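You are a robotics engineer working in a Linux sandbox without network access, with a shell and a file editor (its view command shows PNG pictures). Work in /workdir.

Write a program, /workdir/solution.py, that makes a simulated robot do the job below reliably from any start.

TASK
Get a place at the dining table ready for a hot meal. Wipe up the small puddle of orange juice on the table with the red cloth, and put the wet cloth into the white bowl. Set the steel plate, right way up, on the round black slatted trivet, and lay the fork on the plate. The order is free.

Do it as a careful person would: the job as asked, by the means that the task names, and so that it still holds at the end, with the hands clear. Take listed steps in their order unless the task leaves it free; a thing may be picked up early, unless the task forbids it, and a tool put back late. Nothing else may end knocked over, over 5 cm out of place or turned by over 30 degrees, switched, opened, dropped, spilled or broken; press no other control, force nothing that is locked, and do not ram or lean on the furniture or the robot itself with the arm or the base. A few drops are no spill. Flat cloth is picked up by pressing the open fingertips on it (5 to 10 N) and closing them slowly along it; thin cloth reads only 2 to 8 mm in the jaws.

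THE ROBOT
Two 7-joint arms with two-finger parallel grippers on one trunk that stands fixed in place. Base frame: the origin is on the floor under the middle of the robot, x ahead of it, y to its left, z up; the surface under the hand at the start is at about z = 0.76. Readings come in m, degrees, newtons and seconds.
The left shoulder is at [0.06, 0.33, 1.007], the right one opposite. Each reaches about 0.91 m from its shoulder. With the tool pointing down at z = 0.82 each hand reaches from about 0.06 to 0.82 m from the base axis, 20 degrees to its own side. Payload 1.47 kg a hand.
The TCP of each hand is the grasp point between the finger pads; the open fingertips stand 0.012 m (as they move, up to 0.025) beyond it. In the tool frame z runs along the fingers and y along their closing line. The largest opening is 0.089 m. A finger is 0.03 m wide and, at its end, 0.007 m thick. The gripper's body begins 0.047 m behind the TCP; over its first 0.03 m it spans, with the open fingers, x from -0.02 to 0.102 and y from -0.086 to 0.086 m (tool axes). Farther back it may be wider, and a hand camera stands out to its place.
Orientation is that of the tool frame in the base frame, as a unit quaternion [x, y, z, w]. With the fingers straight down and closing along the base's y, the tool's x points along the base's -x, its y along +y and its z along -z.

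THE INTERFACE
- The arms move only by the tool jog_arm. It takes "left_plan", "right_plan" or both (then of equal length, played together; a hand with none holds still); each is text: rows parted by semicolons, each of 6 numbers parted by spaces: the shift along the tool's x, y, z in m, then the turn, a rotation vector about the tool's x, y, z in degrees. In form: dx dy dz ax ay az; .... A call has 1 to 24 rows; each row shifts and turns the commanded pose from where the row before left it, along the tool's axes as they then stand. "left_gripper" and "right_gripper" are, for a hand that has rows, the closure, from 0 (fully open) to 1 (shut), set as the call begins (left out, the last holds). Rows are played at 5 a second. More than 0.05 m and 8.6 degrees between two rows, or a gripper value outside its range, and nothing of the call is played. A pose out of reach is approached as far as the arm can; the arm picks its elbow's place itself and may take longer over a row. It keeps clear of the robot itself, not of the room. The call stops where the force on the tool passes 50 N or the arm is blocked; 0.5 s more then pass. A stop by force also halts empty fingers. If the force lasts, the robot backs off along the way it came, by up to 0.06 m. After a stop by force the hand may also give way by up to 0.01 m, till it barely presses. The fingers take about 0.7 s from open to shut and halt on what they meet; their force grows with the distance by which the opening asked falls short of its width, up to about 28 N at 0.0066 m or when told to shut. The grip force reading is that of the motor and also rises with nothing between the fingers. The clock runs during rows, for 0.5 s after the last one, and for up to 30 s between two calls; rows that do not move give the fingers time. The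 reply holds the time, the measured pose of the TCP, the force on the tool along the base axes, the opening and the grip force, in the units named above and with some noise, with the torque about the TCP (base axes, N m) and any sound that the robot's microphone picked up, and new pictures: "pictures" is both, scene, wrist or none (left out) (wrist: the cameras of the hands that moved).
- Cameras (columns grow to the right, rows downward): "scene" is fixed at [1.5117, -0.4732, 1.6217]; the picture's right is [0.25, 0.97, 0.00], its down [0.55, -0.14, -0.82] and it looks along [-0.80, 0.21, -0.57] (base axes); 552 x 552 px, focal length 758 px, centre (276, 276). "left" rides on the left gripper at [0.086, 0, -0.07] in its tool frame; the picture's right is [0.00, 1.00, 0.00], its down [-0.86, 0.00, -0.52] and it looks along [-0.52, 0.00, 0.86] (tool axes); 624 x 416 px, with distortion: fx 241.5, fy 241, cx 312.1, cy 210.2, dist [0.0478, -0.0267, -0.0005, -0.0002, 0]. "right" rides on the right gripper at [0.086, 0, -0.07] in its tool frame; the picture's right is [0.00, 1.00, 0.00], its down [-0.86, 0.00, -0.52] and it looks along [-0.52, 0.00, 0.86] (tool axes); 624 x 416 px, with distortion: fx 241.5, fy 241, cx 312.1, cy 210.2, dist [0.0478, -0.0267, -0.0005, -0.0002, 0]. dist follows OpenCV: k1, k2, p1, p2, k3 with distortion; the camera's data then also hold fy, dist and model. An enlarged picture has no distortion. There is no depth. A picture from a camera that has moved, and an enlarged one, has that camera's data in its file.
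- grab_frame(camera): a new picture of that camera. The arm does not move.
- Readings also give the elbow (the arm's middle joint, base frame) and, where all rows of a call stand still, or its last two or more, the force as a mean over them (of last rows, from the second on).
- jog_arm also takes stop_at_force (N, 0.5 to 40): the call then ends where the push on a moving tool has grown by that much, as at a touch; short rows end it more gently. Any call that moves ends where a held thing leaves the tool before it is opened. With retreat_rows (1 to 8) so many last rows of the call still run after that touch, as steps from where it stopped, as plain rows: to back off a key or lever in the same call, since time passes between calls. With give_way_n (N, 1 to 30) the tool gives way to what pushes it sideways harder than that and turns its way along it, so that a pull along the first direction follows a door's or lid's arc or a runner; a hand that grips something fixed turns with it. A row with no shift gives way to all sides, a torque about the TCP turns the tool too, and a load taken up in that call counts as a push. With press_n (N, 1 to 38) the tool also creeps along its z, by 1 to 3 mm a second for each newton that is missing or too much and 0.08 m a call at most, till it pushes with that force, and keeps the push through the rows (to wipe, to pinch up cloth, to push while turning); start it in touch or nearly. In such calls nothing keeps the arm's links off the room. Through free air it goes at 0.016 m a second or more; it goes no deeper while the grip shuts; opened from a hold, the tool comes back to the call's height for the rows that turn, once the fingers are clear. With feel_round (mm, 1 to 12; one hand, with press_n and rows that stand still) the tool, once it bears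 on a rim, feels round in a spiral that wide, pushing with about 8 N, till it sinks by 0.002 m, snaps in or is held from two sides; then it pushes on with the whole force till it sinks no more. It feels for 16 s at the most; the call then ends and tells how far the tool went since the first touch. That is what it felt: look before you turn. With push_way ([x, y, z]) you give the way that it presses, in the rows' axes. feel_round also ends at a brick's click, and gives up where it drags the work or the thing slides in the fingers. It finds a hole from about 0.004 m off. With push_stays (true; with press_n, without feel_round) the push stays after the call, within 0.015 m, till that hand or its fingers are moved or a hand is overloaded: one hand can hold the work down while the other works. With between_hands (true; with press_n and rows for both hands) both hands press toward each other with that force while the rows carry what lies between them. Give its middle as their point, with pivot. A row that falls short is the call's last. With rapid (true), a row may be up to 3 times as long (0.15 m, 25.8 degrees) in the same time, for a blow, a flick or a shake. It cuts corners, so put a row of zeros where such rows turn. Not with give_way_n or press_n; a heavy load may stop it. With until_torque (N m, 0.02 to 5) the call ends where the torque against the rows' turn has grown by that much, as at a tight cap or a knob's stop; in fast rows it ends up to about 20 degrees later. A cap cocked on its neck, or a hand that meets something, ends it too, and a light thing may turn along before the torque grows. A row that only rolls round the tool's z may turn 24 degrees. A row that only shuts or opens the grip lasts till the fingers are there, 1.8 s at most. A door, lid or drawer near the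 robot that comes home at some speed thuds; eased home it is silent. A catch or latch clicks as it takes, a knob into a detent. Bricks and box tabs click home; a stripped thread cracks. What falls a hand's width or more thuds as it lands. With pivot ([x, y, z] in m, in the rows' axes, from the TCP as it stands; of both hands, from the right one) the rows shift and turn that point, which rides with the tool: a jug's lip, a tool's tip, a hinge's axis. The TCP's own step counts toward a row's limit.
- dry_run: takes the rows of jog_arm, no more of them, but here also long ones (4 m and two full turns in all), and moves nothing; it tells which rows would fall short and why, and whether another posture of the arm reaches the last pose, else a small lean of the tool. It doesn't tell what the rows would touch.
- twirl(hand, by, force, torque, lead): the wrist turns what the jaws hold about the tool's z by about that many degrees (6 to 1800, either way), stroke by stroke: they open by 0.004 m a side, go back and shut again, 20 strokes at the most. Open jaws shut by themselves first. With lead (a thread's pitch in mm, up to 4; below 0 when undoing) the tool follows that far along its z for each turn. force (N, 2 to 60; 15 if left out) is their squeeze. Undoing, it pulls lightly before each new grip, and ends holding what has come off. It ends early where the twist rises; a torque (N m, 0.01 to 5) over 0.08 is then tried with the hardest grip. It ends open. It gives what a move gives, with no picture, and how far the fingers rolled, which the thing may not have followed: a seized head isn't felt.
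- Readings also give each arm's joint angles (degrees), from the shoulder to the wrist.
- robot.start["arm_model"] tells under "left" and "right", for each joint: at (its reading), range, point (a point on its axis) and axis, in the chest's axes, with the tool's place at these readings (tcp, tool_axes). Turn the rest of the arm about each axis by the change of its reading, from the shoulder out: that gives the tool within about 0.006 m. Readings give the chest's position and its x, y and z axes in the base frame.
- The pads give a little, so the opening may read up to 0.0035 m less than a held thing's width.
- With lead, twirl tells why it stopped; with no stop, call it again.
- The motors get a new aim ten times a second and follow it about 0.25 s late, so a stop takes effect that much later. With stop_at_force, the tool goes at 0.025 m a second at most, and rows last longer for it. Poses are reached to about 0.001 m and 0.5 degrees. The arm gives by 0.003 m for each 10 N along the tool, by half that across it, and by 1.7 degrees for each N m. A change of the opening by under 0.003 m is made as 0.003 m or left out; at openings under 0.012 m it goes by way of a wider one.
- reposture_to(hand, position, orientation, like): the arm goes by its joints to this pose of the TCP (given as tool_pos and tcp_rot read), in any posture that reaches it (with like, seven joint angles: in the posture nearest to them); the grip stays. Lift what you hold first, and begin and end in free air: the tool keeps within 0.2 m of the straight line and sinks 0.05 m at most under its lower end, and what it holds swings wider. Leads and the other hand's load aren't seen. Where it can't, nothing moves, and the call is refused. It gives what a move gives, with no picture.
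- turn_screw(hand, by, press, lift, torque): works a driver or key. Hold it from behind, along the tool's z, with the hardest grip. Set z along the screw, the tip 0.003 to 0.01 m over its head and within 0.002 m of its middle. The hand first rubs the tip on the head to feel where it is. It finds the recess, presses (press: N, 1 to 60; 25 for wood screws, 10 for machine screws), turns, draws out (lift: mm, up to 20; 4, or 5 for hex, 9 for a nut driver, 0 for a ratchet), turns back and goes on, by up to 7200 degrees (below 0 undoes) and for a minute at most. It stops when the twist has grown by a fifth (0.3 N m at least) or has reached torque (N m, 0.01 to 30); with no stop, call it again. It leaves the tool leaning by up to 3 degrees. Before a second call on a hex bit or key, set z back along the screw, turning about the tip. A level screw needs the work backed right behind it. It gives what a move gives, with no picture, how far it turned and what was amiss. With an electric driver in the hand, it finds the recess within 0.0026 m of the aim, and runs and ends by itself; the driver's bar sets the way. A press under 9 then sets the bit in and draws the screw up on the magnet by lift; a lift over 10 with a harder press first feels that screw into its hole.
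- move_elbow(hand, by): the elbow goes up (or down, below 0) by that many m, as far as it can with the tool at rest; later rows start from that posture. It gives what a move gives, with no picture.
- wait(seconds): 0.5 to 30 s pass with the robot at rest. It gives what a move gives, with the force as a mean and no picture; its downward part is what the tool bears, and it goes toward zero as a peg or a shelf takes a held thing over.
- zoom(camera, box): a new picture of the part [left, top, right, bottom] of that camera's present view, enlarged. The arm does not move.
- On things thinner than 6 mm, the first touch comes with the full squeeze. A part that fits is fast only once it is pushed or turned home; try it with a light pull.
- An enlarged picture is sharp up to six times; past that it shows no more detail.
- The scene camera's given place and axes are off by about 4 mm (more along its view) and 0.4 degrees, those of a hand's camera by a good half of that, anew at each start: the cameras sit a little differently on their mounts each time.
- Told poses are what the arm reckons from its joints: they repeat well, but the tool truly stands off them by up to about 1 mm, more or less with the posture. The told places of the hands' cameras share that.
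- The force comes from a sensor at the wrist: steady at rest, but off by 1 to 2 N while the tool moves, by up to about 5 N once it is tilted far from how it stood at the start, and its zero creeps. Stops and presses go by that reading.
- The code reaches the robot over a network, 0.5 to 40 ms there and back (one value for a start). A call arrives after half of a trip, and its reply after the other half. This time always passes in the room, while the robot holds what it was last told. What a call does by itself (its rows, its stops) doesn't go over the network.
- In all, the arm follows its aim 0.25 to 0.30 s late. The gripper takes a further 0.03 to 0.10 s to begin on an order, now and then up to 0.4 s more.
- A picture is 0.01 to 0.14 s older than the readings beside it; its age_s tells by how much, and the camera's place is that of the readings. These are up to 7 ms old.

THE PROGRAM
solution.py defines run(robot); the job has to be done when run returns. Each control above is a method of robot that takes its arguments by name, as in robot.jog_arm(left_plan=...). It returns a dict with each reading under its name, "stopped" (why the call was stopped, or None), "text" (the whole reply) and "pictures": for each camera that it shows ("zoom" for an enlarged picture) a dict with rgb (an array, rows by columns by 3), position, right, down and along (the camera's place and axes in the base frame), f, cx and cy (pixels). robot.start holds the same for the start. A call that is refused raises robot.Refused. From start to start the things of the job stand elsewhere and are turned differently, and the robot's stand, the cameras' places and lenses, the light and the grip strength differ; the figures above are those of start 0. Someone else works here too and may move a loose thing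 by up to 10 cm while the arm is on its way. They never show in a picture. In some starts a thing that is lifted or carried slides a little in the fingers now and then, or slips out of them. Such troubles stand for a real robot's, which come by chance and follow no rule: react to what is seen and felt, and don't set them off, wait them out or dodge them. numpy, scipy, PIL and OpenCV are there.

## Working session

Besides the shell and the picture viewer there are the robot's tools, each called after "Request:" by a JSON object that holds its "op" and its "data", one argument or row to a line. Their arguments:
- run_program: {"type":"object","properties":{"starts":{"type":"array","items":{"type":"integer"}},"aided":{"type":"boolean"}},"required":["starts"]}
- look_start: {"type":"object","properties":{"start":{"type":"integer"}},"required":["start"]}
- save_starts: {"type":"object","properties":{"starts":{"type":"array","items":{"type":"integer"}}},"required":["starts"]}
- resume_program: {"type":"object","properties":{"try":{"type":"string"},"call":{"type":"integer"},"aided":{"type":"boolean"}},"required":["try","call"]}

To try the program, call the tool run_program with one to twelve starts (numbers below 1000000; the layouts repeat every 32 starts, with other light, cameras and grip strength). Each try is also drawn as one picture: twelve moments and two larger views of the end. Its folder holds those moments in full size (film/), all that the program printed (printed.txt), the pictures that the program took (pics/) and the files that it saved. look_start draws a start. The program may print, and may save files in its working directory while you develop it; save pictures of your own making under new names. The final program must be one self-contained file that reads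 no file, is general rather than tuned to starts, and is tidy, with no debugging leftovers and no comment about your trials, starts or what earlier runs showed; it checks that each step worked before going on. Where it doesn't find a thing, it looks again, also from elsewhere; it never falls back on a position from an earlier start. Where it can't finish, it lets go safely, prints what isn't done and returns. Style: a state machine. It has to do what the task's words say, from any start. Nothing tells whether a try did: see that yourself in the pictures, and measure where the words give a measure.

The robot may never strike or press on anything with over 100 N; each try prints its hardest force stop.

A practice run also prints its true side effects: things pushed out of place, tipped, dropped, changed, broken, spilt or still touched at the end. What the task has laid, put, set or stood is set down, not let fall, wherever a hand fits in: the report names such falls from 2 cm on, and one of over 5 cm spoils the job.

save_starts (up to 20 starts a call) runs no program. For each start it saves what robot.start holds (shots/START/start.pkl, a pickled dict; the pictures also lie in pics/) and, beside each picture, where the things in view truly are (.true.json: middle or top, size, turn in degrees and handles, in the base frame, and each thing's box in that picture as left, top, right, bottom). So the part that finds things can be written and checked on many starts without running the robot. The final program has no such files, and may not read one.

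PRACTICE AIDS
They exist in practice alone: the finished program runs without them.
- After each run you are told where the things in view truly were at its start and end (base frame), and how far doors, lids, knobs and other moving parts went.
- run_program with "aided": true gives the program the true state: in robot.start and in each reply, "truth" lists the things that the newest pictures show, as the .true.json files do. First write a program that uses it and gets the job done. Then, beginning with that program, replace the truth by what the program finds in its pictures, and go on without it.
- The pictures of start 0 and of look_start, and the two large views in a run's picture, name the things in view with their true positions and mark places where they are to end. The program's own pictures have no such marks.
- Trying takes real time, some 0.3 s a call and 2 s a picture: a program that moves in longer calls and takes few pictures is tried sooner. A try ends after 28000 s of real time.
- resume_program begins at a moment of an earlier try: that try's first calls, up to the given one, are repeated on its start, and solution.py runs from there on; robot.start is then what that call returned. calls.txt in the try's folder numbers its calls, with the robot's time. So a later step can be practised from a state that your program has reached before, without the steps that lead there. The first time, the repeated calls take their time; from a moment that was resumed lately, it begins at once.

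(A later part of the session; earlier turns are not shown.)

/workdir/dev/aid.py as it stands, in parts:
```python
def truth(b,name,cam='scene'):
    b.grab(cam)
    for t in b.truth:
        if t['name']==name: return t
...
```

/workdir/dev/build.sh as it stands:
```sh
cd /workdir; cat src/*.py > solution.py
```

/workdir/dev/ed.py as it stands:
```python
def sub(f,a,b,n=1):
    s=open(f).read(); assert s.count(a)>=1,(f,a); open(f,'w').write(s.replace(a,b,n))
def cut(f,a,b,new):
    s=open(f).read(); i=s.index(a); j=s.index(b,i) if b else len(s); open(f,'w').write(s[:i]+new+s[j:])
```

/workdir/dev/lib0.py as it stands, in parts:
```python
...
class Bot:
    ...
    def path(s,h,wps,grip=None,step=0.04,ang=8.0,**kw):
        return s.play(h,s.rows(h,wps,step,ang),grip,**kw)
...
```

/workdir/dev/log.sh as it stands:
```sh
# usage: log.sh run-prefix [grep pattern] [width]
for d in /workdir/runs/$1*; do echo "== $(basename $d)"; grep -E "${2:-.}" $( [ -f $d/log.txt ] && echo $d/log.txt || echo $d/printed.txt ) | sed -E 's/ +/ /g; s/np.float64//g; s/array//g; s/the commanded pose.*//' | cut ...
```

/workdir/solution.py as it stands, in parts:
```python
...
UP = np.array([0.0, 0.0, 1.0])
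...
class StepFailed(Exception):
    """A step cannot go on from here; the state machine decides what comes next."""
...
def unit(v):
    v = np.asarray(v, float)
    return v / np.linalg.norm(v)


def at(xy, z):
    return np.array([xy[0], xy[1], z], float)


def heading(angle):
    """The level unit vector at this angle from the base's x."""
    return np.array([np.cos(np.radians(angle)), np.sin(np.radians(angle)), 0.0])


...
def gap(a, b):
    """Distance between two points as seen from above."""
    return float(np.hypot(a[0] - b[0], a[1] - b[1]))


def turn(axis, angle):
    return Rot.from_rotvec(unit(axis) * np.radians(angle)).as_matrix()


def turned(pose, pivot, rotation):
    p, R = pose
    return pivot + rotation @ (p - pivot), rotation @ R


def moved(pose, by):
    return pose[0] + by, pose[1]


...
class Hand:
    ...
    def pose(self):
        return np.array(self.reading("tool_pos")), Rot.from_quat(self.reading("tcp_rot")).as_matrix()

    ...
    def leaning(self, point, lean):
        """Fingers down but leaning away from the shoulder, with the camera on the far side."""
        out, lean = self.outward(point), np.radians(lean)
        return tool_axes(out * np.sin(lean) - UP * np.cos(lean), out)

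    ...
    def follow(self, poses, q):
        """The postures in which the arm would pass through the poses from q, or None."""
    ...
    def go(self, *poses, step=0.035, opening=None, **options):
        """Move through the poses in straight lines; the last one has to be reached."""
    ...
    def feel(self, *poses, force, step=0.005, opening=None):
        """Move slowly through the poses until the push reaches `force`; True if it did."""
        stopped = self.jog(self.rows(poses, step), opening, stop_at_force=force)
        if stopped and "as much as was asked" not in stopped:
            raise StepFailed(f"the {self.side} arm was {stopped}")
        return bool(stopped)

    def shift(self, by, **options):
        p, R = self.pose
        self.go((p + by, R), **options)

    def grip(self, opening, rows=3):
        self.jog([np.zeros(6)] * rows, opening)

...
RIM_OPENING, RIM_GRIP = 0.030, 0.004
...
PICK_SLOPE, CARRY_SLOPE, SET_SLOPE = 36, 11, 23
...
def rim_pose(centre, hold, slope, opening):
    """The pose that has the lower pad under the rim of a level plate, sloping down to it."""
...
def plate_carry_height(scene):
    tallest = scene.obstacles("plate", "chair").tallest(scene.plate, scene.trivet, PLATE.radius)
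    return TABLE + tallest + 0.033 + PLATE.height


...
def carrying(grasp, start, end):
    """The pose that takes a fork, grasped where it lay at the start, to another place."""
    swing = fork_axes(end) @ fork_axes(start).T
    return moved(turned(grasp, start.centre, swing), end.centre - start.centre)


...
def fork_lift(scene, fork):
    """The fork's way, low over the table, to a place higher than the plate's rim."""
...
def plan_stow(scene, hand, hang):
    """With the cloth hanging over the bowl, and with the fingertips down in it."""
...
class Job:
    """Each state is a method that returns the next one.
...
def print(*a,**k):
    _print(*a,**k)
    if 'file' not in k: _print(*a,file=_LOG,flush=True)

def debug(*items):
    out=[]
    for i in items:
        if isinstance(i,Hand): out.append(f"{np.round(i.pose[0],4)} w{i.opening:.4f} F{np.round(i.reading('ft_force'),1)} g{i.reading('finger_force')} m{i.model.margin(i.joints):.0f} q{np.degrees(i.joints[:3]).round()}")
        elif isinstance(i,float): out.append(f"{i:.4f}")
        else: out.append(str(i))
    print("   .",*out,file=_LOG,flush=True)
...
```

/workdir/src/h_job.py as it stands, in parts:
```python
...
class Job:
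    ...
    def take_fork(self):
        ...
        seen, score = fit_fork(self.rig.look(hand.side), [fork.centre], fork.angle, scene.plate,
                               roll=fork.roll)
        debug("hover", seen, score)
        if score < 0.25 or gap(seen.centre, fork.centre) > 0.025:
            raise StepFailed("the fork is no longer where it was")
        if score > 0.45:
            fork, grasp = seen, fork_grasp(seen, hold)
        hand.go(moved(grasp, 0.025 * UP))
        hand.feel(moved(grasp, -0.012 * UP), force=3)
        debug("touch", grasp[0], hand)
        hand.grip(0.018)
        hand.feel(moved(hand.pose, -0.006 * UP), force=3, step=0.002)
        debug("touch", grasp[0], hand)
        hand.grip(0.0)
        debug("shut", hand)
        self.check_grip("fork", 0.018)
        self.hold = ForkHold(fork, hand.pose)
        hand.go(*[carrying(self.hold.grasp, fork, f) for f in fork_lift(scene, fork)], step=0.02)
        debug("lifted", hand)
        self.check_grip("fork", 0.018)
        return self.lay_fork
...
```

```bash
cd /workdir && grep -m2 "\. plate \[" runs/017_start211/log.txt | cut -c1-140; cat > dev/seed.sh <<'E'
# usage: seed.sh tx ty [hx hy]   builds solution.py with a known trivet (for resumed tries)
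sh dev/build.sh
cat >> solution.py <<X

def run(robot):
    j=Job(robot); j.scene.trivet=np.array([$1,$2,0.777])
    ${3:+j.scene.fork_hint=np.array([$3,$4,0.76])}
    j.run()
X
E
sh dev/seed.sh 0.37 0.17 0.5 0.17; tail -6 solution.py
```

```text
   . plate [ 0.397 -0.135  0.786] trivet [0.371 0.174 0.777] bowl [ 0.647 -0.287  0.827] fork (array([0.707, 0.093, 0.76 ]), 174) cloth (arr
   . plate [ 0.397 -0.134  0.786] [0.377 0.176 0.777]
Rig.view=_logged_view

def run(robot):
    j=Job(robot); j.scene.trivet=np.array([0.37,0.17,0.777])
    j.scene.fork_hint=np.array([0.5,0.17,0.76])
    j.run()
```

Request:
{"op": "resume_program", "data": {
  "try": "017_start211",
  "call": 148
}}

```text
start 211: the program ran to its end; ended at 279 s after 87 calls; force stops 0; side effects: none; picture: runs/024_start211/film.png
truly, at the start (base frame, m): red cloth middle [0.908, -0.151, 0.773], its own corners [[0.857, -0.02, 0.763], [0.831, -0.169, 0.766], [0.851, -0.242, 0.783], [0.966, -0.049, 0.781]], 51% lying open; cereal bowl middle [0.65, -0.29, 0.794], turned -90.0 degrees; steel plate middle [0.395, -0.14, 0.774], turned 162.0 degrees; trivet middle [0.37, 0.17, 0.769], turned -90.0 degrees; fork middle [0.706, 0.086, 0.771], turned 176.0 degrees
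truly, at the end (base frame, m): red cloth middle [0.65, -0.297, 0.803], its own corners [[0.626, -0.229, 0.827], [0.592, -0.281, 0.801], [0.611, -0.359, 0.84], [0.654, -0.283, 0.774]], 21% lying open; cereal bowl middle [0.65, -0.29, 0.794], turned -90.0 degrees; steel plate middle [0.366, 0.175, 0.792], turned 163.0 degrees; trivet middle [0.37, 0.17, 0.769], turned -90.0 degrees; fork middle [0.385, 0.173, 0.801], turned 171.0 degrees
 172.6 s  survey
 179.1 s  take_fork
 202.2 s  lay_fork
 211.0 s  survey
 216.8 s  take_cloth
 236.7 s  wipe
 254.7 s  stow_cloth
 264.5 s  survey
 275.1 s  finish
The place is ready.
```

```bash
cd /workdir && sh dev/log.sh 024 "." 200 | sed -n 1,26p; P=runs/024_start211; ls $P/pics | grep png | head -20 | tr '\n' ' '; ls $P/film
```

```text
== 024_start211
 172.6 s survey
 . rough plate [0.369 0.178 0.803] 0.6428
 . rough trivet [0.192 0.316 0.777] 0.1831
 . rough bowl [ 0.648 -0.284 0.827] 0.6151
 . fit right [0.502 0.158 0.792] 174.9421 18.0484 0.6353 1
 . plate [0.371 0.176 0.803] trivet [0.37 0.17 0.777] bowl [ 0.647 -0.285 0.827] fork (([0.502, 0.158, 0.792]), 175) cloth (([ 0.904, -0.137]), 0.0274) puddle (([ 0.702, -0.018]), 0.00325) dry False i
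 179.1 s take_fork
 . fit left [0.504 0.151 0.792] 170.4834 18.0484 0.5911 1
 . fork Fork(centre=([0.504, 0.151, 0.792]), angle=(170.48340491006314), pitch=(18.048442841980865), roll=0) left (-0.008, -12, 0, -1)
 . hover Fork(centre=([0.505, 0.151, 0.792]), angle=(170.10611789771988), pitch=(18.048442841980865), roll=0) 0.6406
 . touch [0.525 0.147 0.813] [0.524 0.148 0.799] w0.0347 F[0.4 0.6 0.2] g0.1 m56 q[18. 42. 1.]
 . touch [0.525 0.147 0.813] [0.525 0.148 0.794] w0.0180 F[0.6 0.5 0.3] g0.0 m56 q[18. 42. 1.]
 . shut [0.525 0.148 0.794] w0.0087 F[0.7 0.4 0.3] g26.8 m56 q[18. 42. 1.]
 . lifted [0.522 0.148 0.831] w0.0087 F[0.2 0.9 0. ] g28.3 m73 q[20. 23. 1.]
 202.2 s lay_fork
 . rough plate [0.368 0.179 0.803] 0.6181
 . rough trivet [0.192 0.331 0.777] 0.2731
 . plate [0.371 0.176 0.803] [0.364 0.18 0.803]
 . laid [0.4 0.171 0.797] [0.401 0.171 0.805] w0.0087 F[0.4 0.9 0.6] g28.1 m36 q[22. 1. 3.]
 211.0 s survey
 . bare right 1.0000
 . bare left 1.0000
 . bare scene 1.0000
 . rough plate [0.366 0.181 0.803] 0.6630
 . rough trivet [0.192 0.346 0.777] 0.1821
179_right.png 180_left.png 181_scene.png 182_zoom.png 185_left.png 186_zoom.png 191_left.png 200_right.png 201_left.png 202_scene.png 210_right.png 211_left.png 212_scene.png 213_zoom.png 214_zoom.png 215_zoom.png 216_zoom.png 219_right.png 221_right.png 238_right.png 00_0s.png
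01_24s.png
02_42s.png
03_67s.png
04_85s.png
05_109s.png
06_130s.png
07_163s.png
08_189s.png
09_217s.png
10_255s.png
11_279s.png
```

View /workdir/runs/024_start211/film.png

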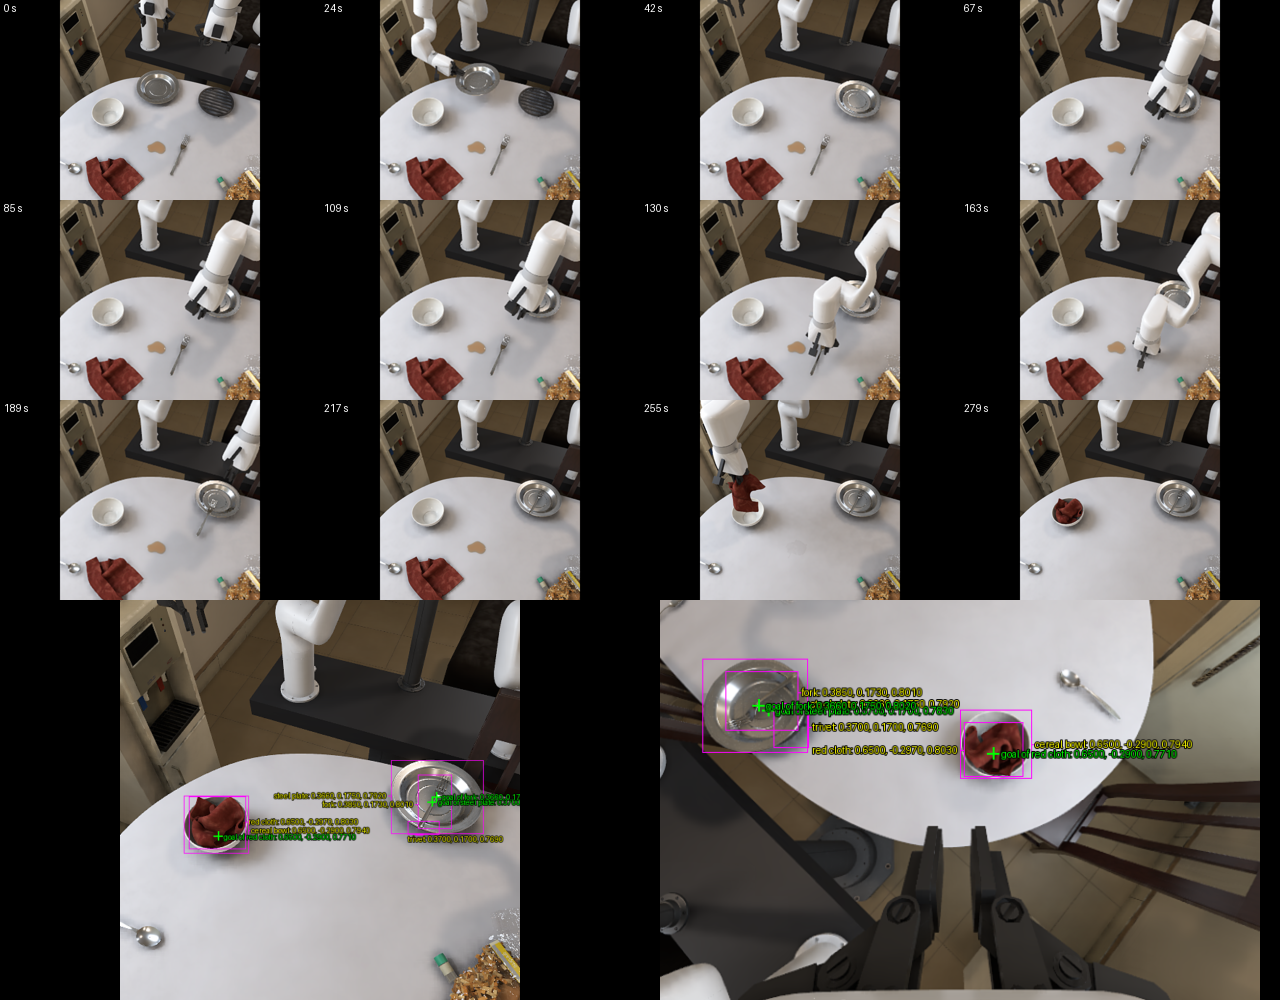

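```bash
cd /workdir && python3 - <<'E'
exec(open('dev/ed.py').read())
sub('src/h_job.py','''        hand.feel(moved(grasp, -0.012 * UP), force=3)
        debug("touch", grasp[0], hand)
        hand.grip(0.018)
        hand.feel(moved(hand.pose, -0.006 * UP), force=3, step=0.002)
''','''        hand.feel(moved(grasp, -0.005 * UP), force=3)
        debug("touch", grasp[0], hand)
        hand.grip(0.018)
        hand.feel(moved(grasp, -0.006 * UP), force=3, step=0.002)
''')
E
cat > dev/faults.py <<'E'

class Faulty(Job):
    done=False
    def once(self,*names):
        if not self.done and FAULT in names:
            self.done=True; print('   FAULT',FAULT); return True
    def drop(self,w=0.03):
        self.hand.grip(w); raise StepFailed('dropped on purpose')
    def lay_fork(self):
        s,h,(fork,grasp)=self.scene,self.hand,self.hold
        if self.once('side'):
            low=carrying(grasp,fork,fork._replace(centre=fork_lift(s,fork)[1].centre+0.02*UP))
            c=fork_lift(s,fork)[1].centre+0.028*UP
            for sg in (1,-1):
                P=turned(low,c,turn(heading(fork.angle),sg*50))
                if h.follow([low,P],h.joints): break
            h.go(low,P); self.drop()
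        if self.once('high'):
            p,R=h.pose; c=fork_lift(s,fork)[-1].centre
            h.go(turned((p+0.03*UP,R),c,turn(heading(fork.angle),35))); self.drop()
        if self.once('rim','rim2','rim3'):
            d={'rim':0.075,'rim2':0.11,'rim3':0.055}[FAULT]
            c=s.plate+d*unit(at(fork.centre-s.plate,0))+0.02*UP
            h.go(carrying(grasp,fork,fork._replace(centre=c))); self.drop()
        return super().lay_fork()
    def set_plate(self):
        s,h=self.scene,self.hand
        if self.once('p_half','p_off','p_near'):
            d={'p_half':0.12,'p_off':0.05,'p_near':0.19}[FAULT]
            c=at(s.trivet+d*unit(at(s.plate-s.trivet,0)),plate_carry_height(s))
            h.go(rim_pose(c,self.hold,CARRY_SLOPE,RIM_GRIP),step=0.02); h.grip(0.03); h.shift(-0.04*h.pose[1][:,2]); self.drop()
        return super().set_plate()
    def wipe(self):
        s,h=self.scene,self.hand
        if self.once('c_puddle'):
            h.go((at(s.puddle.centre,h.pose[0][2]),h.leaning(s.puddle.centre,22))); self.drop(0.05)
        if self.once('c_here'): self.drop(0.05)
        return super().wipe()
    def stow_cloth(self):
        s,h=self.scene,self.hand
        if self.once('c_rim','c_rim2','c_in'):
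            d={'c_rim':0.075,'c_rim2':0.11,'c_in':0.03}[FAULT]
            h.go(moved(plan_stow(s,h,self.hold)[0],d*unit(at(at(s.puddle.centre,0)-at(s.bowl,0),0)))); self.drop(0.05)
        return super().stow_cloth()

def run(robot):
    global FAULT
    t=robot.start['truth']; t=t['things'] if isinstance(t,dict) else t
    p=[x['centre'] for x in t if x['name']=='steel plate'][0]
    FAULT=min(FAULTS,key=lambda f:gap(f[0],p))[1]
    Faulty(robot).run()
E
cat > dev/fault.py <<'E'
# usage: fault.py start:name ...
import sys,os; sys.path.insert(0,'dev'); from tab import truth
os.system('sh dev/build.sh')
F=[(truth(int(a.split(':')[0])%32)['steel plate']['centre'],a.split(':')[1]) for a in sys.argv[1:]]
open('solution.py','a').write(f'\nFAULTS={[(list(map(float,c)),n) for c,n in F]}\n'+open('dev/faults.py').read())
E
python3 dev/fault.py 20:side 3:high 24:rim 26:rim2 15:rim3 6:p_half 7:p_off 16:p_half 8:c_puddle 9:c_rim 18:c_rim 10:c_rim2; python3 -c "import solution"; cp solution.py dev/last_fault.py
```

```text
(no output)
```

Request:
{"op": "run_program", "data": {
  "starts": [20,3,24,26,15,6,7,16,8,9,18,10],
  "aided": true
}}

```text
start 20: the program ran to its end; ended at 185 s after 156 calls; force stops 0; side effects: none; picture: runs/025_start20/film.png
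truly, at the start (base frame, m): red cloth middle [0.908, -0.151, 0.773], its own corners [[0.857, -0.02, 0.763], [0.831, -0.169, 0.766], [0.851, -0.243, 0.783], [0.966, -0.049, 0.781]], 51% lying open; cereal bowl middle [0.65, -0.29, 0.794], turned -90.0 degrees; steel plate middle [0.389, -0.128, 0.774], turned -169.0 degrees; trivet middle [0.37, 0.17, 0.769], turned -90.0 degrees; fork middle [0.617, 0.022, 0.771], turned 86.0 degrees
truly, at the end (base frame, m): red cloth middle [0.649, -0.297, 0.8], its own corners [[0.634, -0.25, 0.781], [0.593, -0.291, 0.815], [0.651, -0.374, 0.84], [0.655, -0.268, 0.772]], 20% lying open; cereal bowl middle [0.65, -0.29, 0.794], turned -90.0 degrees; steel plate middle [0.375, 0.182, 0.792], turned -167.0 degrees; trivet middle [0.37, 0.17, 0.769], turned -90.0 degrees; fork middle [0.373, 0.172, 0.805], turned 98.0 degrees
   0.0 s  survey
   7.9 s  take_plate
  25.0 s  set_plate
  37.6 s  survey
  42.0 s  take_fork
  67.5 s  lay_fork
   FAULT side
          dropped on purpose
  72.3 s  let_go
  77.3 s  survey
  83.9 s  take_fork
 109.0 s  lay_fork
 117.8 s  survey
 122.5 s  take_cloth
 143.6 s  wipe
 160.8 s  stow_cloth
 170.6 s  survey
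 181.3 s  finish
The place is ready.

start 3: the program ran to its end; ended at 195 s after 172 calls; force stops 0; side effects: none; picture: runs/025_start3/film.png
truly, at the start (base frame, m): red cloth middle [0.908, -0.151, 0.773], its own corners [[0.857, -0.02, 0.763], [0.831, -0.169, 0.766], [0.851, -0.243, 0.783], [0.966, -0.049, 0.781]], 51% lying open; cereal bowl middle [0.65, -0.29, 0.794], turned -90.0 degrees; steel plate middle [0.405, -0.161, 0.774], turned 110.0 degrees; trivet middle [0.37, 0.17, 0.769], turned -90.0 degrees; fork middle [0.67, 0.15, 0.771], turned -90.0 degrees
truly, at the end (base frame, m): red cloth middle [0.645, -0.29, 0.801], its own corners [[0.618, -0.246, 0.793], [0.586, -0.286, 0.818], [0.598, -0.298, 0.803], [0.648, -0.275, 0.773]], 19% lying open; cereal bowl middle [0.65, -0.29, 0.794], turned -90.0 degrees; steel plate middle [0.357, 0.181, 0.792], turned 111.0 degrees; trivet middle [0.37, 0.17, 0.769], turned -90.0 degrees; fork middle [0.361, 0.201, 0.801], turned -115.0 degrees
   0.0 s  survey
   7.2 s  take_plate
  24.8 s  set_plate
  38.3 s  survey
  44.8 s  take_fork
  70.6 s  lay_fork
   FAULT high
          dropped on purpose
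  73.5 s  let_go
  80.4 s  survey
  98.0 s  take_fork
 120.4 s  lay_fork
 128.9 s  survey
 133.5 s  take_cloth
 153.3 s  wipe
 170.6 s  stow_cloth
 180.6 s  survey
 190.8 s  finish
The place is ready.

start 24: the program ran to its end; ended at 183 s after 152 calls; force stops 0; side effects: none; picture: runs/025_start24/film.png
truly, at the start (base frame, m): red cloth middle [0.908, -0.151, 0.773], its own corners [[0.857, -0.02, 0.763], [0.831, -0.169, 0.766], [0.851, -0.242, 0.783], [0.966, -0.049, 0.781]], 51% lying open; cereal bowl middle [0.65, -0.29, 0.794], turned -90.0 degrees; steel plate middle [0.39, -0.061, 0.774], turned -86.0 degrees; trivet middle [0.37, 0.17, 0.769], turned -90.0 degrees; fork middle [0.581, 0.087, 0.771], turned 109.0 degrees
truly, at the end (base frame, m): red cloth middle [0.65, -0.296, 0.803], its own corners [[0.611, -0.251, 0.795], [0.6, -0.298, 0.791], [0.635, -0.3, 0.789], [0.644, -0.282, 0.774]], 18% lying open; cereal bowl middle [0.65, -0.29, 0.794], turned -90.0 degrees; steel plate middle [0.376, 0.163, 0.792], turned -76.0 degrees; trivet middle [0.37, 0.17, 0.769], turned -90.0 degrees; fork middle [0.392, 0.148, 0.801], turned 124.0 degrees
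   0.0 s  survey
   7.0 s  take_plate
  24.9 s  set_plate
  35.4 s  survey
  41.5 s  take_fork
  65.5 s  lay_fork
   FAULT rim
          dropped on purpose
  68.6 s  let_go
  73.4 s  survey
  78.6 s  take_fork
 103.3 s  lay_fork
 110.3 s  survey
 115.6 s  take_cloth
 141.5 s  wipe
 158.9 s  stow_cloth
 168.6 s  survey
 178.8 s  finish
The place is ready.

start 26: the program ran to its end; ended at 215 s after 179 calls; force stops 0; side effects: none; picture: runs/025_start26/film.png
truly, at the start (base frame, m): red cloth middle [0.908, -0.151, 0.773], its own corners [[0.857, -0.02, 0.763], [0.831, -0.169, 0.766], [0.851, -0.243, 0.783], [0.966, -0.049, 0.781]], 51% lying open; cereal bowl middle [0.65, -0.29, 0.794], turned -90.0 degrees; steel plate middle [0.396, -0.114, 0.774], turned 104.0 degrees; trivet middle [0.37, 0.17, 0.769], turned -90.0 degrees; fork middle [0.63, -0.058, 0.771], turned 92.0 degrees
truly, at the end (base frame, m): red cloth middle [0.647, -0.295, 0.799], its own corners [[0.605, -0.252, 0.802], [0.588, -0.29, 0.824], [0.597, -0.285, 0.803], [0.643, -0.271, 0.775]], 18% lying open; cereal bowl middle [0.65, -0.29, 0.794], turned -90.0 degrees; steel plate middle [0.377, 0.179, 0.792], turned 95.0 degrees; trivet middle [0.37, 0.17, 0.769], turned -90.0 degrees; fork middle [0.384, 0.161, 0.801], turned 127.0 degrees
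   0.0 s  survey
   7.9 s  take_plate
  25.4 s  set_plate
  37.7 s  survey
  42.6 s  take_fork
          the fork is not in the grip (0.0000 m)
  63.5 s  let_go
  66.2 s  survey
  71.5 s  take_fork
  95.9 s  lay_fork
   FAULT rim2
          dropped on purpose
  98.7 s  let_go
 103.9 s  survey
 108.3 s  take_fork
 135.3 s  lay_fork
 142.9 s  survey
 147.6 s  take_cloth
 172.7 s  wipe
 190.2 s  stow_cloth
 200.1 s  survey
 210.6 s  finish
The place is ready.

start 15: the program ran to its end; ended at 213 s after 180 calls; force stops 0; side effects: none; picture: runs/025_start15/film.png
truly, at the start (base frame, m): red cloth middle [0.908, -0.151, 0.773], its own corners [[0.857, -0.02, 0.763], [0.831, -0.169, 0.766], [0.851, -0.243, 0.783], [0.966, -0.049, 0.781]], 51% lying open; cereal bowl middle [0.65, -0.29, 0.794], turned -90.0 degrees; steel plate middle [0.418, -0.205, 0.774], turned 69.0 degrees; trivet middle [0.37, 0.17, 0.769], turned -90.0 degrees; fork middle [0.605, -0.04, 0.771], turned -89.0 degrees
truly, at the end (base frame, m): red cloth middle [0.646, -0.297, 0.803], its own corners [[0.632, -0.243, 0.787], [0.591, -0.286, 0.823], [0.609, -0.37, 0.84], [0.637, -0.266, 0.778]], 20% lying open; cereal bowl middle [0.65, -0.29, 0.794], turned -90.0 degrees; steel plate middle [0.377, 0.171, 0.792], turned 99.0 degrees; trivet middle [0.37, 0.17, 0.769], turned -90.0 degrees; fork middle [0.379, 0.19, 0.801], turned -96.0 degrees
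   0.0 s  survey
   8.0 s  take_plate
  30.9 s  set_plate
  44.4 s  survey
  52.7 s  take_fork
          the fork is not in the grip (0.0000 m)
  73.5 s  let_go
  76.2 s  survey
  80.9 s  take_fork
 106.9 s  lay_fork
   FAULT rim3
          dropped on purpose
 110.0 s  let_go
 116.2 s  survey
 120.4 s  take_fork
 139.4 s  lay_fork
 146.2 s  survey
 150.5 s  take_cloth
 171.1 s  wipe
 188.4 s  stow_cloth
 198.1 s  survey
 208.6 s  finish
The place is ready.

start 6: the program ran to its end; ended at 182 s after 148 calls; force stops 0; side effects: none; picture: runs/025_start6/film.png
truly, at the start (base frame, m): red cloth middle [0.908, -0.201, 0.773], its own corners [[0.857, -0.07, 0.763], [0.831, -0.219, 0.766], [0.851, -0.293, 0.783], [0.966, -0.099, 0.781]], 51% lying open; cereal bowl middle [0.65, -0.34, 0.794], turned -90.0 degrees; steel plate middle [0.414, -0.243, 0.774], turned 172.0 degrees; trivet middle [0.37, 0.12, 0.769], turned -90.0 degrees; fork middle [0.619, 0.047, 0.771], turned -171.0 degrees
truly, at the end (base frame, m): red cloth middle [0.654, -0.345, 0.802], its own corners [[0.589, -0.342, 0.817], [0.596, -0.323, 0.807], [0.611, -0.391, 0.815], [0.657, -0.327, 0.775]], 20% lying open; cereal bowl middle [0.65, -0.34, 0.794], turned -90.0 degrees; steel plate middle [0.372, 0.121, 0.792], turned 174.0 degrees; trivet middle [0.37, 0.12, 0.769], turned -90.0 degrees; fork middle [0.392, 0.126, 0.801], turned -171.0 degrees
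   0.0 s  survey
   6.7 s  take_plate
  24.1 s  set_plate
   FAULT p_half
          dropped on purpose
  30.6 s  let_go
  37.6 s  survey
  42.8 s  take_plate
  61.5 s  set_plate
  71.9 s  survey
  79.0 s  take_fork
 104.0 s  lay_fork
 112.1 s  survey
 118.1 s  take_cloth
 139.2 s  wipe
 155.7 s  stow_cloth
 165.7 s  survey
 178.0 s  finish
The place is ready.

start 7: the program ran to its end; ended at 701 s after 432 calls; force stops 0; side effects: steel plate is still touched; picture: runs/025_start7/film.png
truly, at the start (base frame, m): red cloth middle [0.908, -0.101, 0.773], its own corners [[0.857, 0.03, 0.763], [0.831, -0.119, 0.766], [0.851, -0.193, 0.783], [0.966, 0.001, 0.781]], 51% lying open; cereal bowl middle [0.65, -0.24, 0.794], turned -90.0 degrees; steel plate middle [0.413, -0.126, 0.774], turned -132.0 degrees; trivet middle [0.37, 0.22, 0.769], turned -90.0 degrees; fork middle [0.572, 0.168, 0.771], turned -13.0 degrees; lid middle [0.749, 0.324, 0.771], turned -44.0 degrees
truly, at the end (base frame, m): red cloth middle [0.649, -0.247, 0.801], its own corners [[0.619, -0.18, 0.834], [0.592, -0.227, 0.811], [0.606, -0.309, 0.843], [0.644, -0.238, 0.774]], 21% lying open; cereal bowl middle [0.65, -0.24, 0.794], turned -90.0 degrees; steel plate middle [0.241, 0.038, 0.762], turned -79.0 degrees; trivet middle [0.368, 0.229, 0.769], turned -88.0 degrees; fork middle [0.371, 0.128, 0.771], turned 14.0 degrees
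   0.0 s  survey
   8.6 s  take_plate
  26.1 s  set_plate
   FAULT p_off
          dropped on purpose
  33.2 s  let_go
  41.1 s  survey
  97.2 s  take_fork
 118.8 s  lay_fork
          there is no clear way to the plate
 121.4 s  let_go
 127.0 s  survey
 132.1 s  take_plate
          the plate is no longer where it was
 140.1 s  let_go
 143.0 s  survey
 148.1 s  take_plate
          the plate is no longer where it was
 155.9 s  let_go
 158.7 s  survey
 163.2 s  take_plate
          the plate is no longer where it was
 172.0 s  let_go
 175.7 s  survey
 180.7 s  take_plate
          the plate is no longer where it was
 190.7 s  let_go
 194.4 s  survey
 199.2 s  take_plate
          the plate is no longer where it was
 208.2 s  let_go
 211.1 s  survey
 215.9 s  take_plate
          the plate is no longer where it was
 224.9 s  let_go
 227.8 s  survey
 232.8 s  take_plate
          the plate is no longer where it was
 243.0 s  let_go
 245.8 s  survey
 252.2 s  take_fork
          the fork is not in the grip (0.0000 m)
 304.5 s  let_go
 307.4 s  survey
 313.8 s  take_fork
          there is no clear way to take the fork
 319.8 s  let_go
 319.8 s  survey
 354.4 s  take_fork
          there is no clear way to take the fork
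 360.6 s  let_go
 360.6 s  survey
 393.9 s  take_fork
          the fork is not in the grip (0.0000 m)
 447.1 s  let_go
 449.7 s  survey
 456.7 s  take_fork
          the fork is not in the grip (0.0000 m)
 509.2 s  let_go
 511.8 s  survey
 518.0 s  take_fork
          the right arm was stopped in row 3 (right hand): the held thing left the tool; the commanded pose is now the measured one
 571.9 s  let_go
 574.6 s  survey
 580.5 s  take_fork
          the fork is not in the grip (0.0000 m)
 630.5 s  let_go
 633.3 s  survey
 638.2 s  take_cloth
 659.3 s  wipe
 676.6 s  stow_cloth
 686.5 s  survey
 696.9 s  finish
Not done: the plate is not on the trivet; the fork is not on the plate.

start 16: the program ran to its end; ended at 191 s after 145 calls; force stops 0; side effects: none; picture: runs/025_start16/film.png
truly, at the start (base frame, m): red cloth middle [0.677, -0.536, 0.773], its own corners [[0.733, -0.408, 0.763], [0.609, -0.495, 0.766], [0.572, -0.561, 0.783], [0.79, -0.505, 0.781]], 51% lying open; cereal bowl middle [0.396, -0.452, 0.794], turned -135.0 degrees; steel plate middle [0.337, -0.176, 0.774], turned 81.0 degrees; trivet middle [0.523, 0.071, 0.769], turned -135.0 degrees; fork middle [0.665, -0.16, 0.771], turned 140.0 degrees
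truly, at the end (base frame, m): red cloth middle [0.402, -0.433, 0.802], its own corners [[0.381, -0.417, 0.782], [0.364, -0.427, 0.779], [0.344, -0.449, 0.797], [0.407, -0.407, 0.779]], 18% lying open; cereal bowl middle [0.399, -0.447, 0.794], turned -134.0 degrees; steel plate middle [0.524, 0.075, 0.792], turned 65.0 degrees; trivet middle [0.523, 0.071, 0.769], turned -135.0 degrees; fork middle [0.54, 0.066, 0.801], turned 143.0 degrees
   0.0 s  survey
   9.9 s  take_plate
  29.6 s  set_plate
   FAULT p_half
          the right arm fell short of its aim
  34.6 s  let_go
  41.8 s  survey
  47.9 s  take_plate
  70.2 s  set_plate
  80.1 s  survey
  88.0 s  take_fork
 111.5 s  lay_fork
 120.1 s  survey
 125.4 s  take_cloth
 149.5 s  wipe
 166.7 s  stow_cloth
 176.0 s  survey
 186.5 s  finish
The place is ready.

start 8: the program ran to its end; ended at 186 s after 149 calls; force stops 0; side effects: none; picture: runs/025_start8/film.png
truly, at the start (base frame, m): red cloth middle [0.908, -0.151, 0.773], its own corners [[0.857, -0.02, 0.763], [0.831, -0.169, 0.766], [0.851, -0.242, 0.783], [0.966, -0.049, 0.781]], 51% lying open; cereal bowl middle [0.65, -0.29, 0.794], turned -90.0 degrees; steel plate middle [0.384, -0.139, 0.774], turned -9.0 degrees; trivet middle [0.37, 0.17, 0.769], turned -90.0 degrees; fork middle [0.67, 0.15, 0.771], turned -90.0 degrees
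truly, at the end (base frame, m): red cloth middle [0.646, -0.287, 0.804], its own corners [[0.591, -0.25, 0.843], [0.584, -0.285, 0.834], [0.631, -0.323, 0.825], [0.666, -0.292, 0.771]], 18% lying open; cereal bowl middle [0.65, -0.29, 0.794], turned -90.0 degrees; steel plate middle [0.374, 0.173, 0.792], turned -9.0 degrees; trivet middle [0.37, 0.17, 0.769], turned -90.0 degrees; fork middle [0.375, 0.196, 0.801], turned -90.0 degrees
   0.0 s  survey
   7.3 s  take_plate
  26.2 s  set_plate
  39.3 s  survey
  45.7 s  take_fork
  69.7 s  lay_fork
  78.1 s  survey
  82.7 s  take_cloth
 105.4 s  wipe
   FAULT c_puddle
          dropped on purpose
 108.9 s  let_go
 121.5 s  survey
 127.1 s  take_cloth
 146.1 s  wipe
 162.3 s  stow_cloth
 171.7 s  survey
 182.2 s  finish
The place is ready.

start 9: the program ran to its end; ended at 205 s after 153 calls; force stops 0; side effects: none; picture: runs/025_start9/film.png
truly, at the start (base frame, m): red cloth middle [0.908, -0.151, 0.773], its own corners [[0.857, -0.02, 0.763], [0.831, -0.169, 0.766], [0.851, -0.242, 0.783], [0.966, -0.049, 0.781]], 51% lying open; cereal bowl middle [0.65, -0.29, 0.794], turned -90.0 degrees; steel plate middle [0.404, -0.174, 0.774], turned -13.0 degrees; trivet middle [0.37, 0.17, 0.769], turned -90.0 degrees; fork middle [0.764, 0.106, 0.771], turned -24.0 degrees
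truly, at the end (base frame, m): red cloth middle [0.655, -0.265, 0.802], its own corners [[0.625, -0.229, 0.781], [0.637, -0.291, 0.772], [0.64, -0.318, 0.819], [0.627, -0.237, 0.81]], 20% lying open; cereal bowl middle [0.658, -0.279, 0.794], turned -82.0 degrees; steel plate middle [0.364, 0.163, 0.792], turned -12.0 degrees; trivet middle [0.37, 0.17, 0.769], turned -90.0 degrees; fork middle [0.372, 0.178, 0.801], turned -113.0 degrees
   0.0 s  survey
   7.2 s  take_plate
  29.1 s  set_plate
  44.7 s  survey
  49.5 s  take_fork
  70.3 s  lay_fork
  79.7 s  survey
  83.9 s  take_cloth
 106.1 s  wipe
 123.3 s  stow_cloth
   FAULT c_rim
          dropped on purpose
 126.4 s  let_go
 142.7 s  survey
 153.5 s  take_cloth
 180.9 s  stow_cloth
 190.9 s  survey
 201.1 s  finish
The place is ready.

start 18: the program ran to its end; ended at 195 s after 154 calls; force stops 0; side effects: none; picture: runs/025_start18/film.png
truly, at the start (base frame, m): red cloth middle [0.677, -0.536, 0.773], its own corners [[0.733, -0.408, 0.763], [0.609, -0.495, 0.766], [0.572, -0.561, 0.783], [0.79, -0.505, 0.781]], 51% lying open; cereal bowl middle [0.396, -0.452, 0.794], turned -135.0 degrees; steel plate middle [0.33, -0.158, 0.774], turned -113.0 degrees; trivet middle [0.523, 0.071, 0.769], turned -135.0 degrees; fork middle [0.573, -0.17, 0.771], turned 76.0 degrees; spoon middle [0.531, -0.708, 0.768], turned 45.0 degrees
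truly, at the end (base frame, m): red cloth middle [0.427, -0.456, 0.804], its own corners [[0.408, -0.449, 0.771], [0.362, -0.47, 0.801], [0.394, -0.457, 0.771], [0.448, -0.404, 0.798]], 19% lying open; cereal bowl middle [0.412, -0.448, 0.794], turned -118.0 degrees; steel plate middle [0.523, 0.064, 0.792], turned -179.0 degrees; fork middle [0.519, 0.059, 0.805], turned 79.0 degrees
   0.0 s  survey
   9.2 s  take_plate
  28.8 s  set_plate
  41.4 s  survey
  46.6 s  take_fork
  68.4 s  lay_fork
  76.5 s  survey
  81.3 s  take_cloth
 103.1 s  wipe
 121.2 s  stow_cloth
   FAULT c_rim
          dropped on purpose
 124.1 s  let_go
 138.2 s  survey
 148.8 s  take_cloth
 170.9 s  stow_cloth
 180.4 s  survey
 190.5 s  finish
The place is ready.

start 10: the program ran to its end; ended at 188 s after 153 calls; force stops 0; side effects: none; picture: runs/025_start10/film.png
truly, at the start (base frame, m): red cloth middle [0.908, -0.101, 0.773], its own corners [[0.857, 0.03, 0.763], [0.831, -0.119, 0.766], [0.851, -0.193, 0.783], [0.966, 0.001, 0.781]], 51% lying open; cereal bowl middle [0.65, -0.24, 0.794], turned -90.0 degrees; steel plate middle [0.431, -0.149, 0.774], turned 36.0 degrees; trivet middle [0.37, 0.22, 0.769], turned -90.0 degrees; fork middle [0.57, 0.152, 0.771], turned -165.0 degrees
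truly, at the end (base frame, m): red cloth middle [0.664, -0.282, 0.8], its own corners [[0.634, -0.231, 0.812], [0.613, -0.239, 0.825], [0.716, -0.28, 0.828], [0.653, -0.265, 0.788]], 20% lying open; cereal bowl middle [0.661, -0.279, 0.794], turned -76.0 degrees; steel plate middle [0.375, 0.229, 0.792], turned 36.0 degrees; trivet middle [0.37, 0.22, 0.769], turned -90.0 degrees; fork middle [0.395, 0.23, 0.801], turned -164.0 degrees
   0.0 s  survey
   7.4 s  take_plate
  28.8 s  set_plate
  41.8 s  survey
  50.3 s  take_fork
  72.2 s  lay_fork
  80.2 s  survey
  85.5 s  take_cloth
 105.4 s  wipe
 122.4 s  stow_cloth
   FAULT c_rim2
          dropped on purpose
 125.6 s  let_go
 141.5 s  survey
 146.9 s  take_cloth
 164.7 s  stow_cloth
 174.0 s  survey
 184.1 s  finish
The place is ready.
```

```bash
cd /workdir && for s in 26 15; do sh dev/log.sh 025_start$s "Fork|fork \(|touch|shut|grip" 190 | sed -n 1,14p; done; sh dev/log.sh 025_start7 . 170 | sed -n '/26.1 s/,/148.1 s/p'
```

```text
== 025_start26
 . plate [ 0.394 -0.116 0.786] trivet [0.369 0.169 0.777] bowl [ 0.647 -0.29 0.827] fork (([ 0.63 , -0.065, 0.76 ]), 92) cloth (([ 0.901, -0.136]), 0.0299) puddle (([ 0.706, -0.018]), 0.0032
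 . shut [ 0.404 -0.218 0.792] w0.0129 F[0.3 0.6 3.1] g28.0 m39 q[-13. 16. 4.]
 . plate [0.375 0.164 0.803] trivet [0.371 0.163 0.777] bowl [ 0.648 -0.289 0.827] fork (([ 0.63 , -0.057, 0.76 ]), 92) cloth (([ 0.901, -0.136]), 0.0299) puddle (([ 0.706, -0.018]), 0.00341
 . fork Fork(centre=([ 0.63 , -0.061, 0.76 ]), angle=(91.41872047336558), pitch=(0.0), roll=0) right (-0.008, 0, 0, 1)
 . hover Fork(centre=([ 0.631, -0.058, 0.76 ]), angle=(91.9773057669781), pitch=(0.0), roll=0) 0.7203
 . touch [ 0.631 -0.066 0.784] [ 0.631 -0.066 0.784] w0.0347 F[-0.5 -0.1 1.3] g0.2 m57 q[24. 43. 2.]
 . touch [ 0.631 -0.066 0.784] [ 0.631 -0.066 0.785] w0.0179 F[0.1 0. 0.9] g0.0 m57 q[23. 43. 2.]
 . shut [ 0.63 -0.066 0.785] w0.0000 F[-0.2 -0.3 0.3] g22.6 m57 q[23. 43. 2.]
 the fork is not in the grip (0.0000 m)
 . plate [0.375 0.163 0.803] trivet [0.371 0.163 0.777] bowl [ 0.647 -0.29 0.827] fork (([ 0.701, -0.098, 0.76 ]), 82) cloth (([ 0.901, -0.136]), 0.03) puddle (([ 0.708, -0.023]), 0.00412) d
 . fork Fork(centre=([ 0.696, -0.118, 0.76 ]), angle=(84.28630690992513), pitch=(0.0), roll=0) right (-0.008, 0, 0, 1)
 . hover Fork(centre=([ 0.697, -0.121, 0.76 ]), angle=(85.47578524229382), pitch=(0.0), roll=0) 0.5403
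 . touch [ 0.697 -0.129 0.784] [ 0.697 -0.128 0.784] w0.0347 F[-0.5 -0.9 1.4] g0.1 m42 q[16. 52. 3.]
== 025_start15
 . plate [ 0.417 -0.204 0.786] trivet [0.371 0.171 0.777] bowl [ 0.646 -0.29 0.827] fork (([ 0.604, -0.042, 0.76 ]), 271) cloth (([ 0.897, -0.138]), 0.0289) puddle (([ 0.709, -0.022]), 0.003
 . shut [ 0.409 -0.307 0.791] w0.0141 F[-0.6 1.3 2.9] g24.0 m39 q[-25. 15. 1.]
 . plate [0.371 0.176 0.803] trivet [0.372 0.173 0.777] bowl [ 0.646 -0.29 0.827] fork (([ 0.604, -0.043, 0.76 ]), 271) cloth (([ 0.897, -0.138]), 0.0289) puddle (([ 0.709, -0.022]), 0.00336
 . fork Fork(centre=([ 0.604, -0.039, 0.76 ]), angle=(271.1041416163132), pitch=(0.0), roll=0) right (-0.008, 0, 0, -1)
 . hover Fork(centre=([ 0.604, -0.04 , 0.76 ]), angle=(271.19512691819904), pitch=(0.0), roll=0) 0.6598
 . touch [ 0.603 -0.032 0.784] [ 0.603 -0.032 0.785] w0.0355 F[-0.3 0.1 0.5] g0.0 m61 q[28. 41. 2.]
 . touch [ 0.603 -0.032 0.784] [ 0.603 -0.032 0.785] w0.0184 F[0.1 0.4 0.5] g0.1 m61 q[28. 41. 2.]
 . shut [ 0.603 -0.032 0.785] w0.0000 F[ 0.2 0. -0.3] g19.4 m61 q[28. 41. 2.]
 the fork is not in the grip (0.0000 m)
 . plate [0.371 0.176 0.803] trivet [0.372 0.173 0.777] bowl [ 0.646 -0.291 0.827] fork (([ 0.526, -0.056, 0.76 ]), 260) cloth (([ 0.897, -0.138]), 0.0289) puddle (([ 0.71 , -0.022]), 0.0033
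 . fork Fork(centre=([ 0.527, -0.053, 0.76 ]), angle=(258.73582265892486), pitch=(0.0), roll=0) left (-0.008, 0, 0, 1)
 . hover Fork(centre=([ 0.531, -0.052, 0.76 ]), angle=(260.3618985764605), pitch=(0.0), roll=0) 0.7411
 . touch [ 0.532 -0.044 0.784] [ 0.532 -0.044 0.785] w0.0355 F[0.1 0. 1.3] g0.2 m66 q[38. 38. 0.]
 26.1 s set_plate
 FAULT p_off
 dropped on purpose
 33.2 s let_go
 41.1 s survey
 . bare right 1.0000
 . bare left 1.0000
 . bare scene 1.0000
 . rough plate [0.381 0.106 0.786] 0.4531
 . rough trivet [0.186 0.277 0.777] 0.1990
 . rough bowl [ 0.648 -0.239 0.827] 0.6148
 . fit right [0.572 0.176 0.76 ] 349.7080 0.0000 0.5597 1
 . rough plate [0.366 0.16 0.786] 0.5004
 . rough trivet [0.366 0.214 0.777] 0.1748
 . rough bowl [ 0.648 -0.239 0.827] 0.6424
 . rough plate [0.369 0.16 0.786] 0.5073
 . rough trivet [ 0.591 -0.8 0.777] 0.1723
 . rough bowl [ 0.648 -0.239 0.827] 0.6389
 . rough plate [0.369 0.16 0.786] 0.5092
 . rough trivet [ 0.588 -0.785 0.777] 0.1791
 . rough bowl [ 0.648 -0.239 0.827] 0.6568
 . rough plate [0.369 0.16 0.786] 0.5125
 . rough trivet [0.369 0.214 0.777] 0.1685
 . rough bowl [ 0.648 -0.239 0.827] 0.6546
 . rough plate [0.369 0.16 0.786] 0.5070
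 . rough trivet [0.366 0.214 0.777] 0.1672
 . rough bowl [ 0.648 -0.239 0.827] 0.6538
 . rough plate [0.369 0.16 0.786] 0.5215
 . rough trivet [0.366 0.214 0.777] 0.1672
 . rough bowl [ 0.648 -0.239 0.827] 0.6402
 . plate [0.373 0.15 0.786] trivet None bowl [ 0.648 -0.236 0.827] fork (([0.572, 0.176, 0.76 ]), 350) cloth (([ 0.899, -0.098]), 0.0272) puddle (([0.709, 0.034]), 0.0033
 97.2 s take_fork
 . fit left [0.659 0.14 0.76 ] 160.9071 0.0000 0.3672 1
 . fit left [0.57 0.167 0.76 ] 347.4360 0.0000 0.7139 1
 . fork Fork(centre=([0.57 , 0.167, 0.76 ]), angle=(347.4360331351994), pitch=(0.0), roll=0) left (-0.008, 0, 0, 1)
 . hover Fork(centre=([0.572, 0.174, 0.76 ]), angle=(343.1221146814706), pitch=(0.0), roll=0) 0.4209
 . touch [0.562 0.169 0.784] [0.562 0.169 0.785] w0.0347 F[-0.1 0.3 0.5] g0.3 m66 q[16. 26. 2.]
 . touch [0.562 0.169 0.784] [0.562 0.169 0.785] w0.0179 F[-0.1 0.5 0.8] g0.5 m66 q[16. 26. 2.]
 . shut [0.562 0.169 0.785] w0.0084 F[ 0.1 0.3 -0.2] g25.3 m66 q[16. 26. 2.]
 . lifted [0.596 0.172 0.832] w0.0084 F[ 0.1 0.4 -1.2] g25.0 m76 q[15. 26. 2.]
 118.8 s lay_fork
 . rough plate [0.274 0.06 0.786] 0.6322
 . rough trivet [0.366 0.214 0.777] 0.5208
 . plate [0.373 0.15 0.786] [0.271 0.053 0.786]
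 there is no clear way to the plate
 121.4 s let_go
 127.0 s survey
 . bare right 1.0000
 . bare left 1.0000
 . bare scene 1.0000
 . rough plate [0.291 0.043 0.786] 0.3322
 . rough trivet [0.363 0.214 0.777] 0.5531
 . rough bowl [ 0.648 -0.242 0.827] 0.6148
 . fit right [0.373 0.144 0.76 ] 324.2151 0.0000 0.5741 1
 . plate [0.29 0.057 0.786] trivet [0.369 0.22 0.777] bowl [ 0.646 -0.238 0.827] fork (([0.373, 0.144, 0.76 ]), 324) cloth (([ 0.899, -0.098]), 0.0272) puddle (([0.709, 0
 132.1 s take_plate
 . hold right (336, 1)
 . plate None [0.369 0.22 0.777]
 the plate is no longer where it was
 140.1 s let_go
 143.0 s survey
 . bare right 1.0000
 . bare left 1.0000
 . bare scene 1.0000
 . rough plate [0.285 0.043 0.786] 0.3224
 . rough trivet [0.363 0.214 0.777] 0.5370
 . rough bowl [ 0.648 -0.239 0.827] 0.6150
 . fit right [0.376 0.149 0.76 ] 319.9158 0.0000 0.5209 1
 . plate [0.283 0.047 0.786] trivet [0.369 0.22 0.777] bowl [ 0.646 -0.239 0.827] fork (([0.376, 0.149, 0.76 ]), 320) cloth (([ 0.899, -0.098]), 0.0272) puddle (([0.709, 
 148.1 s take_plate
```

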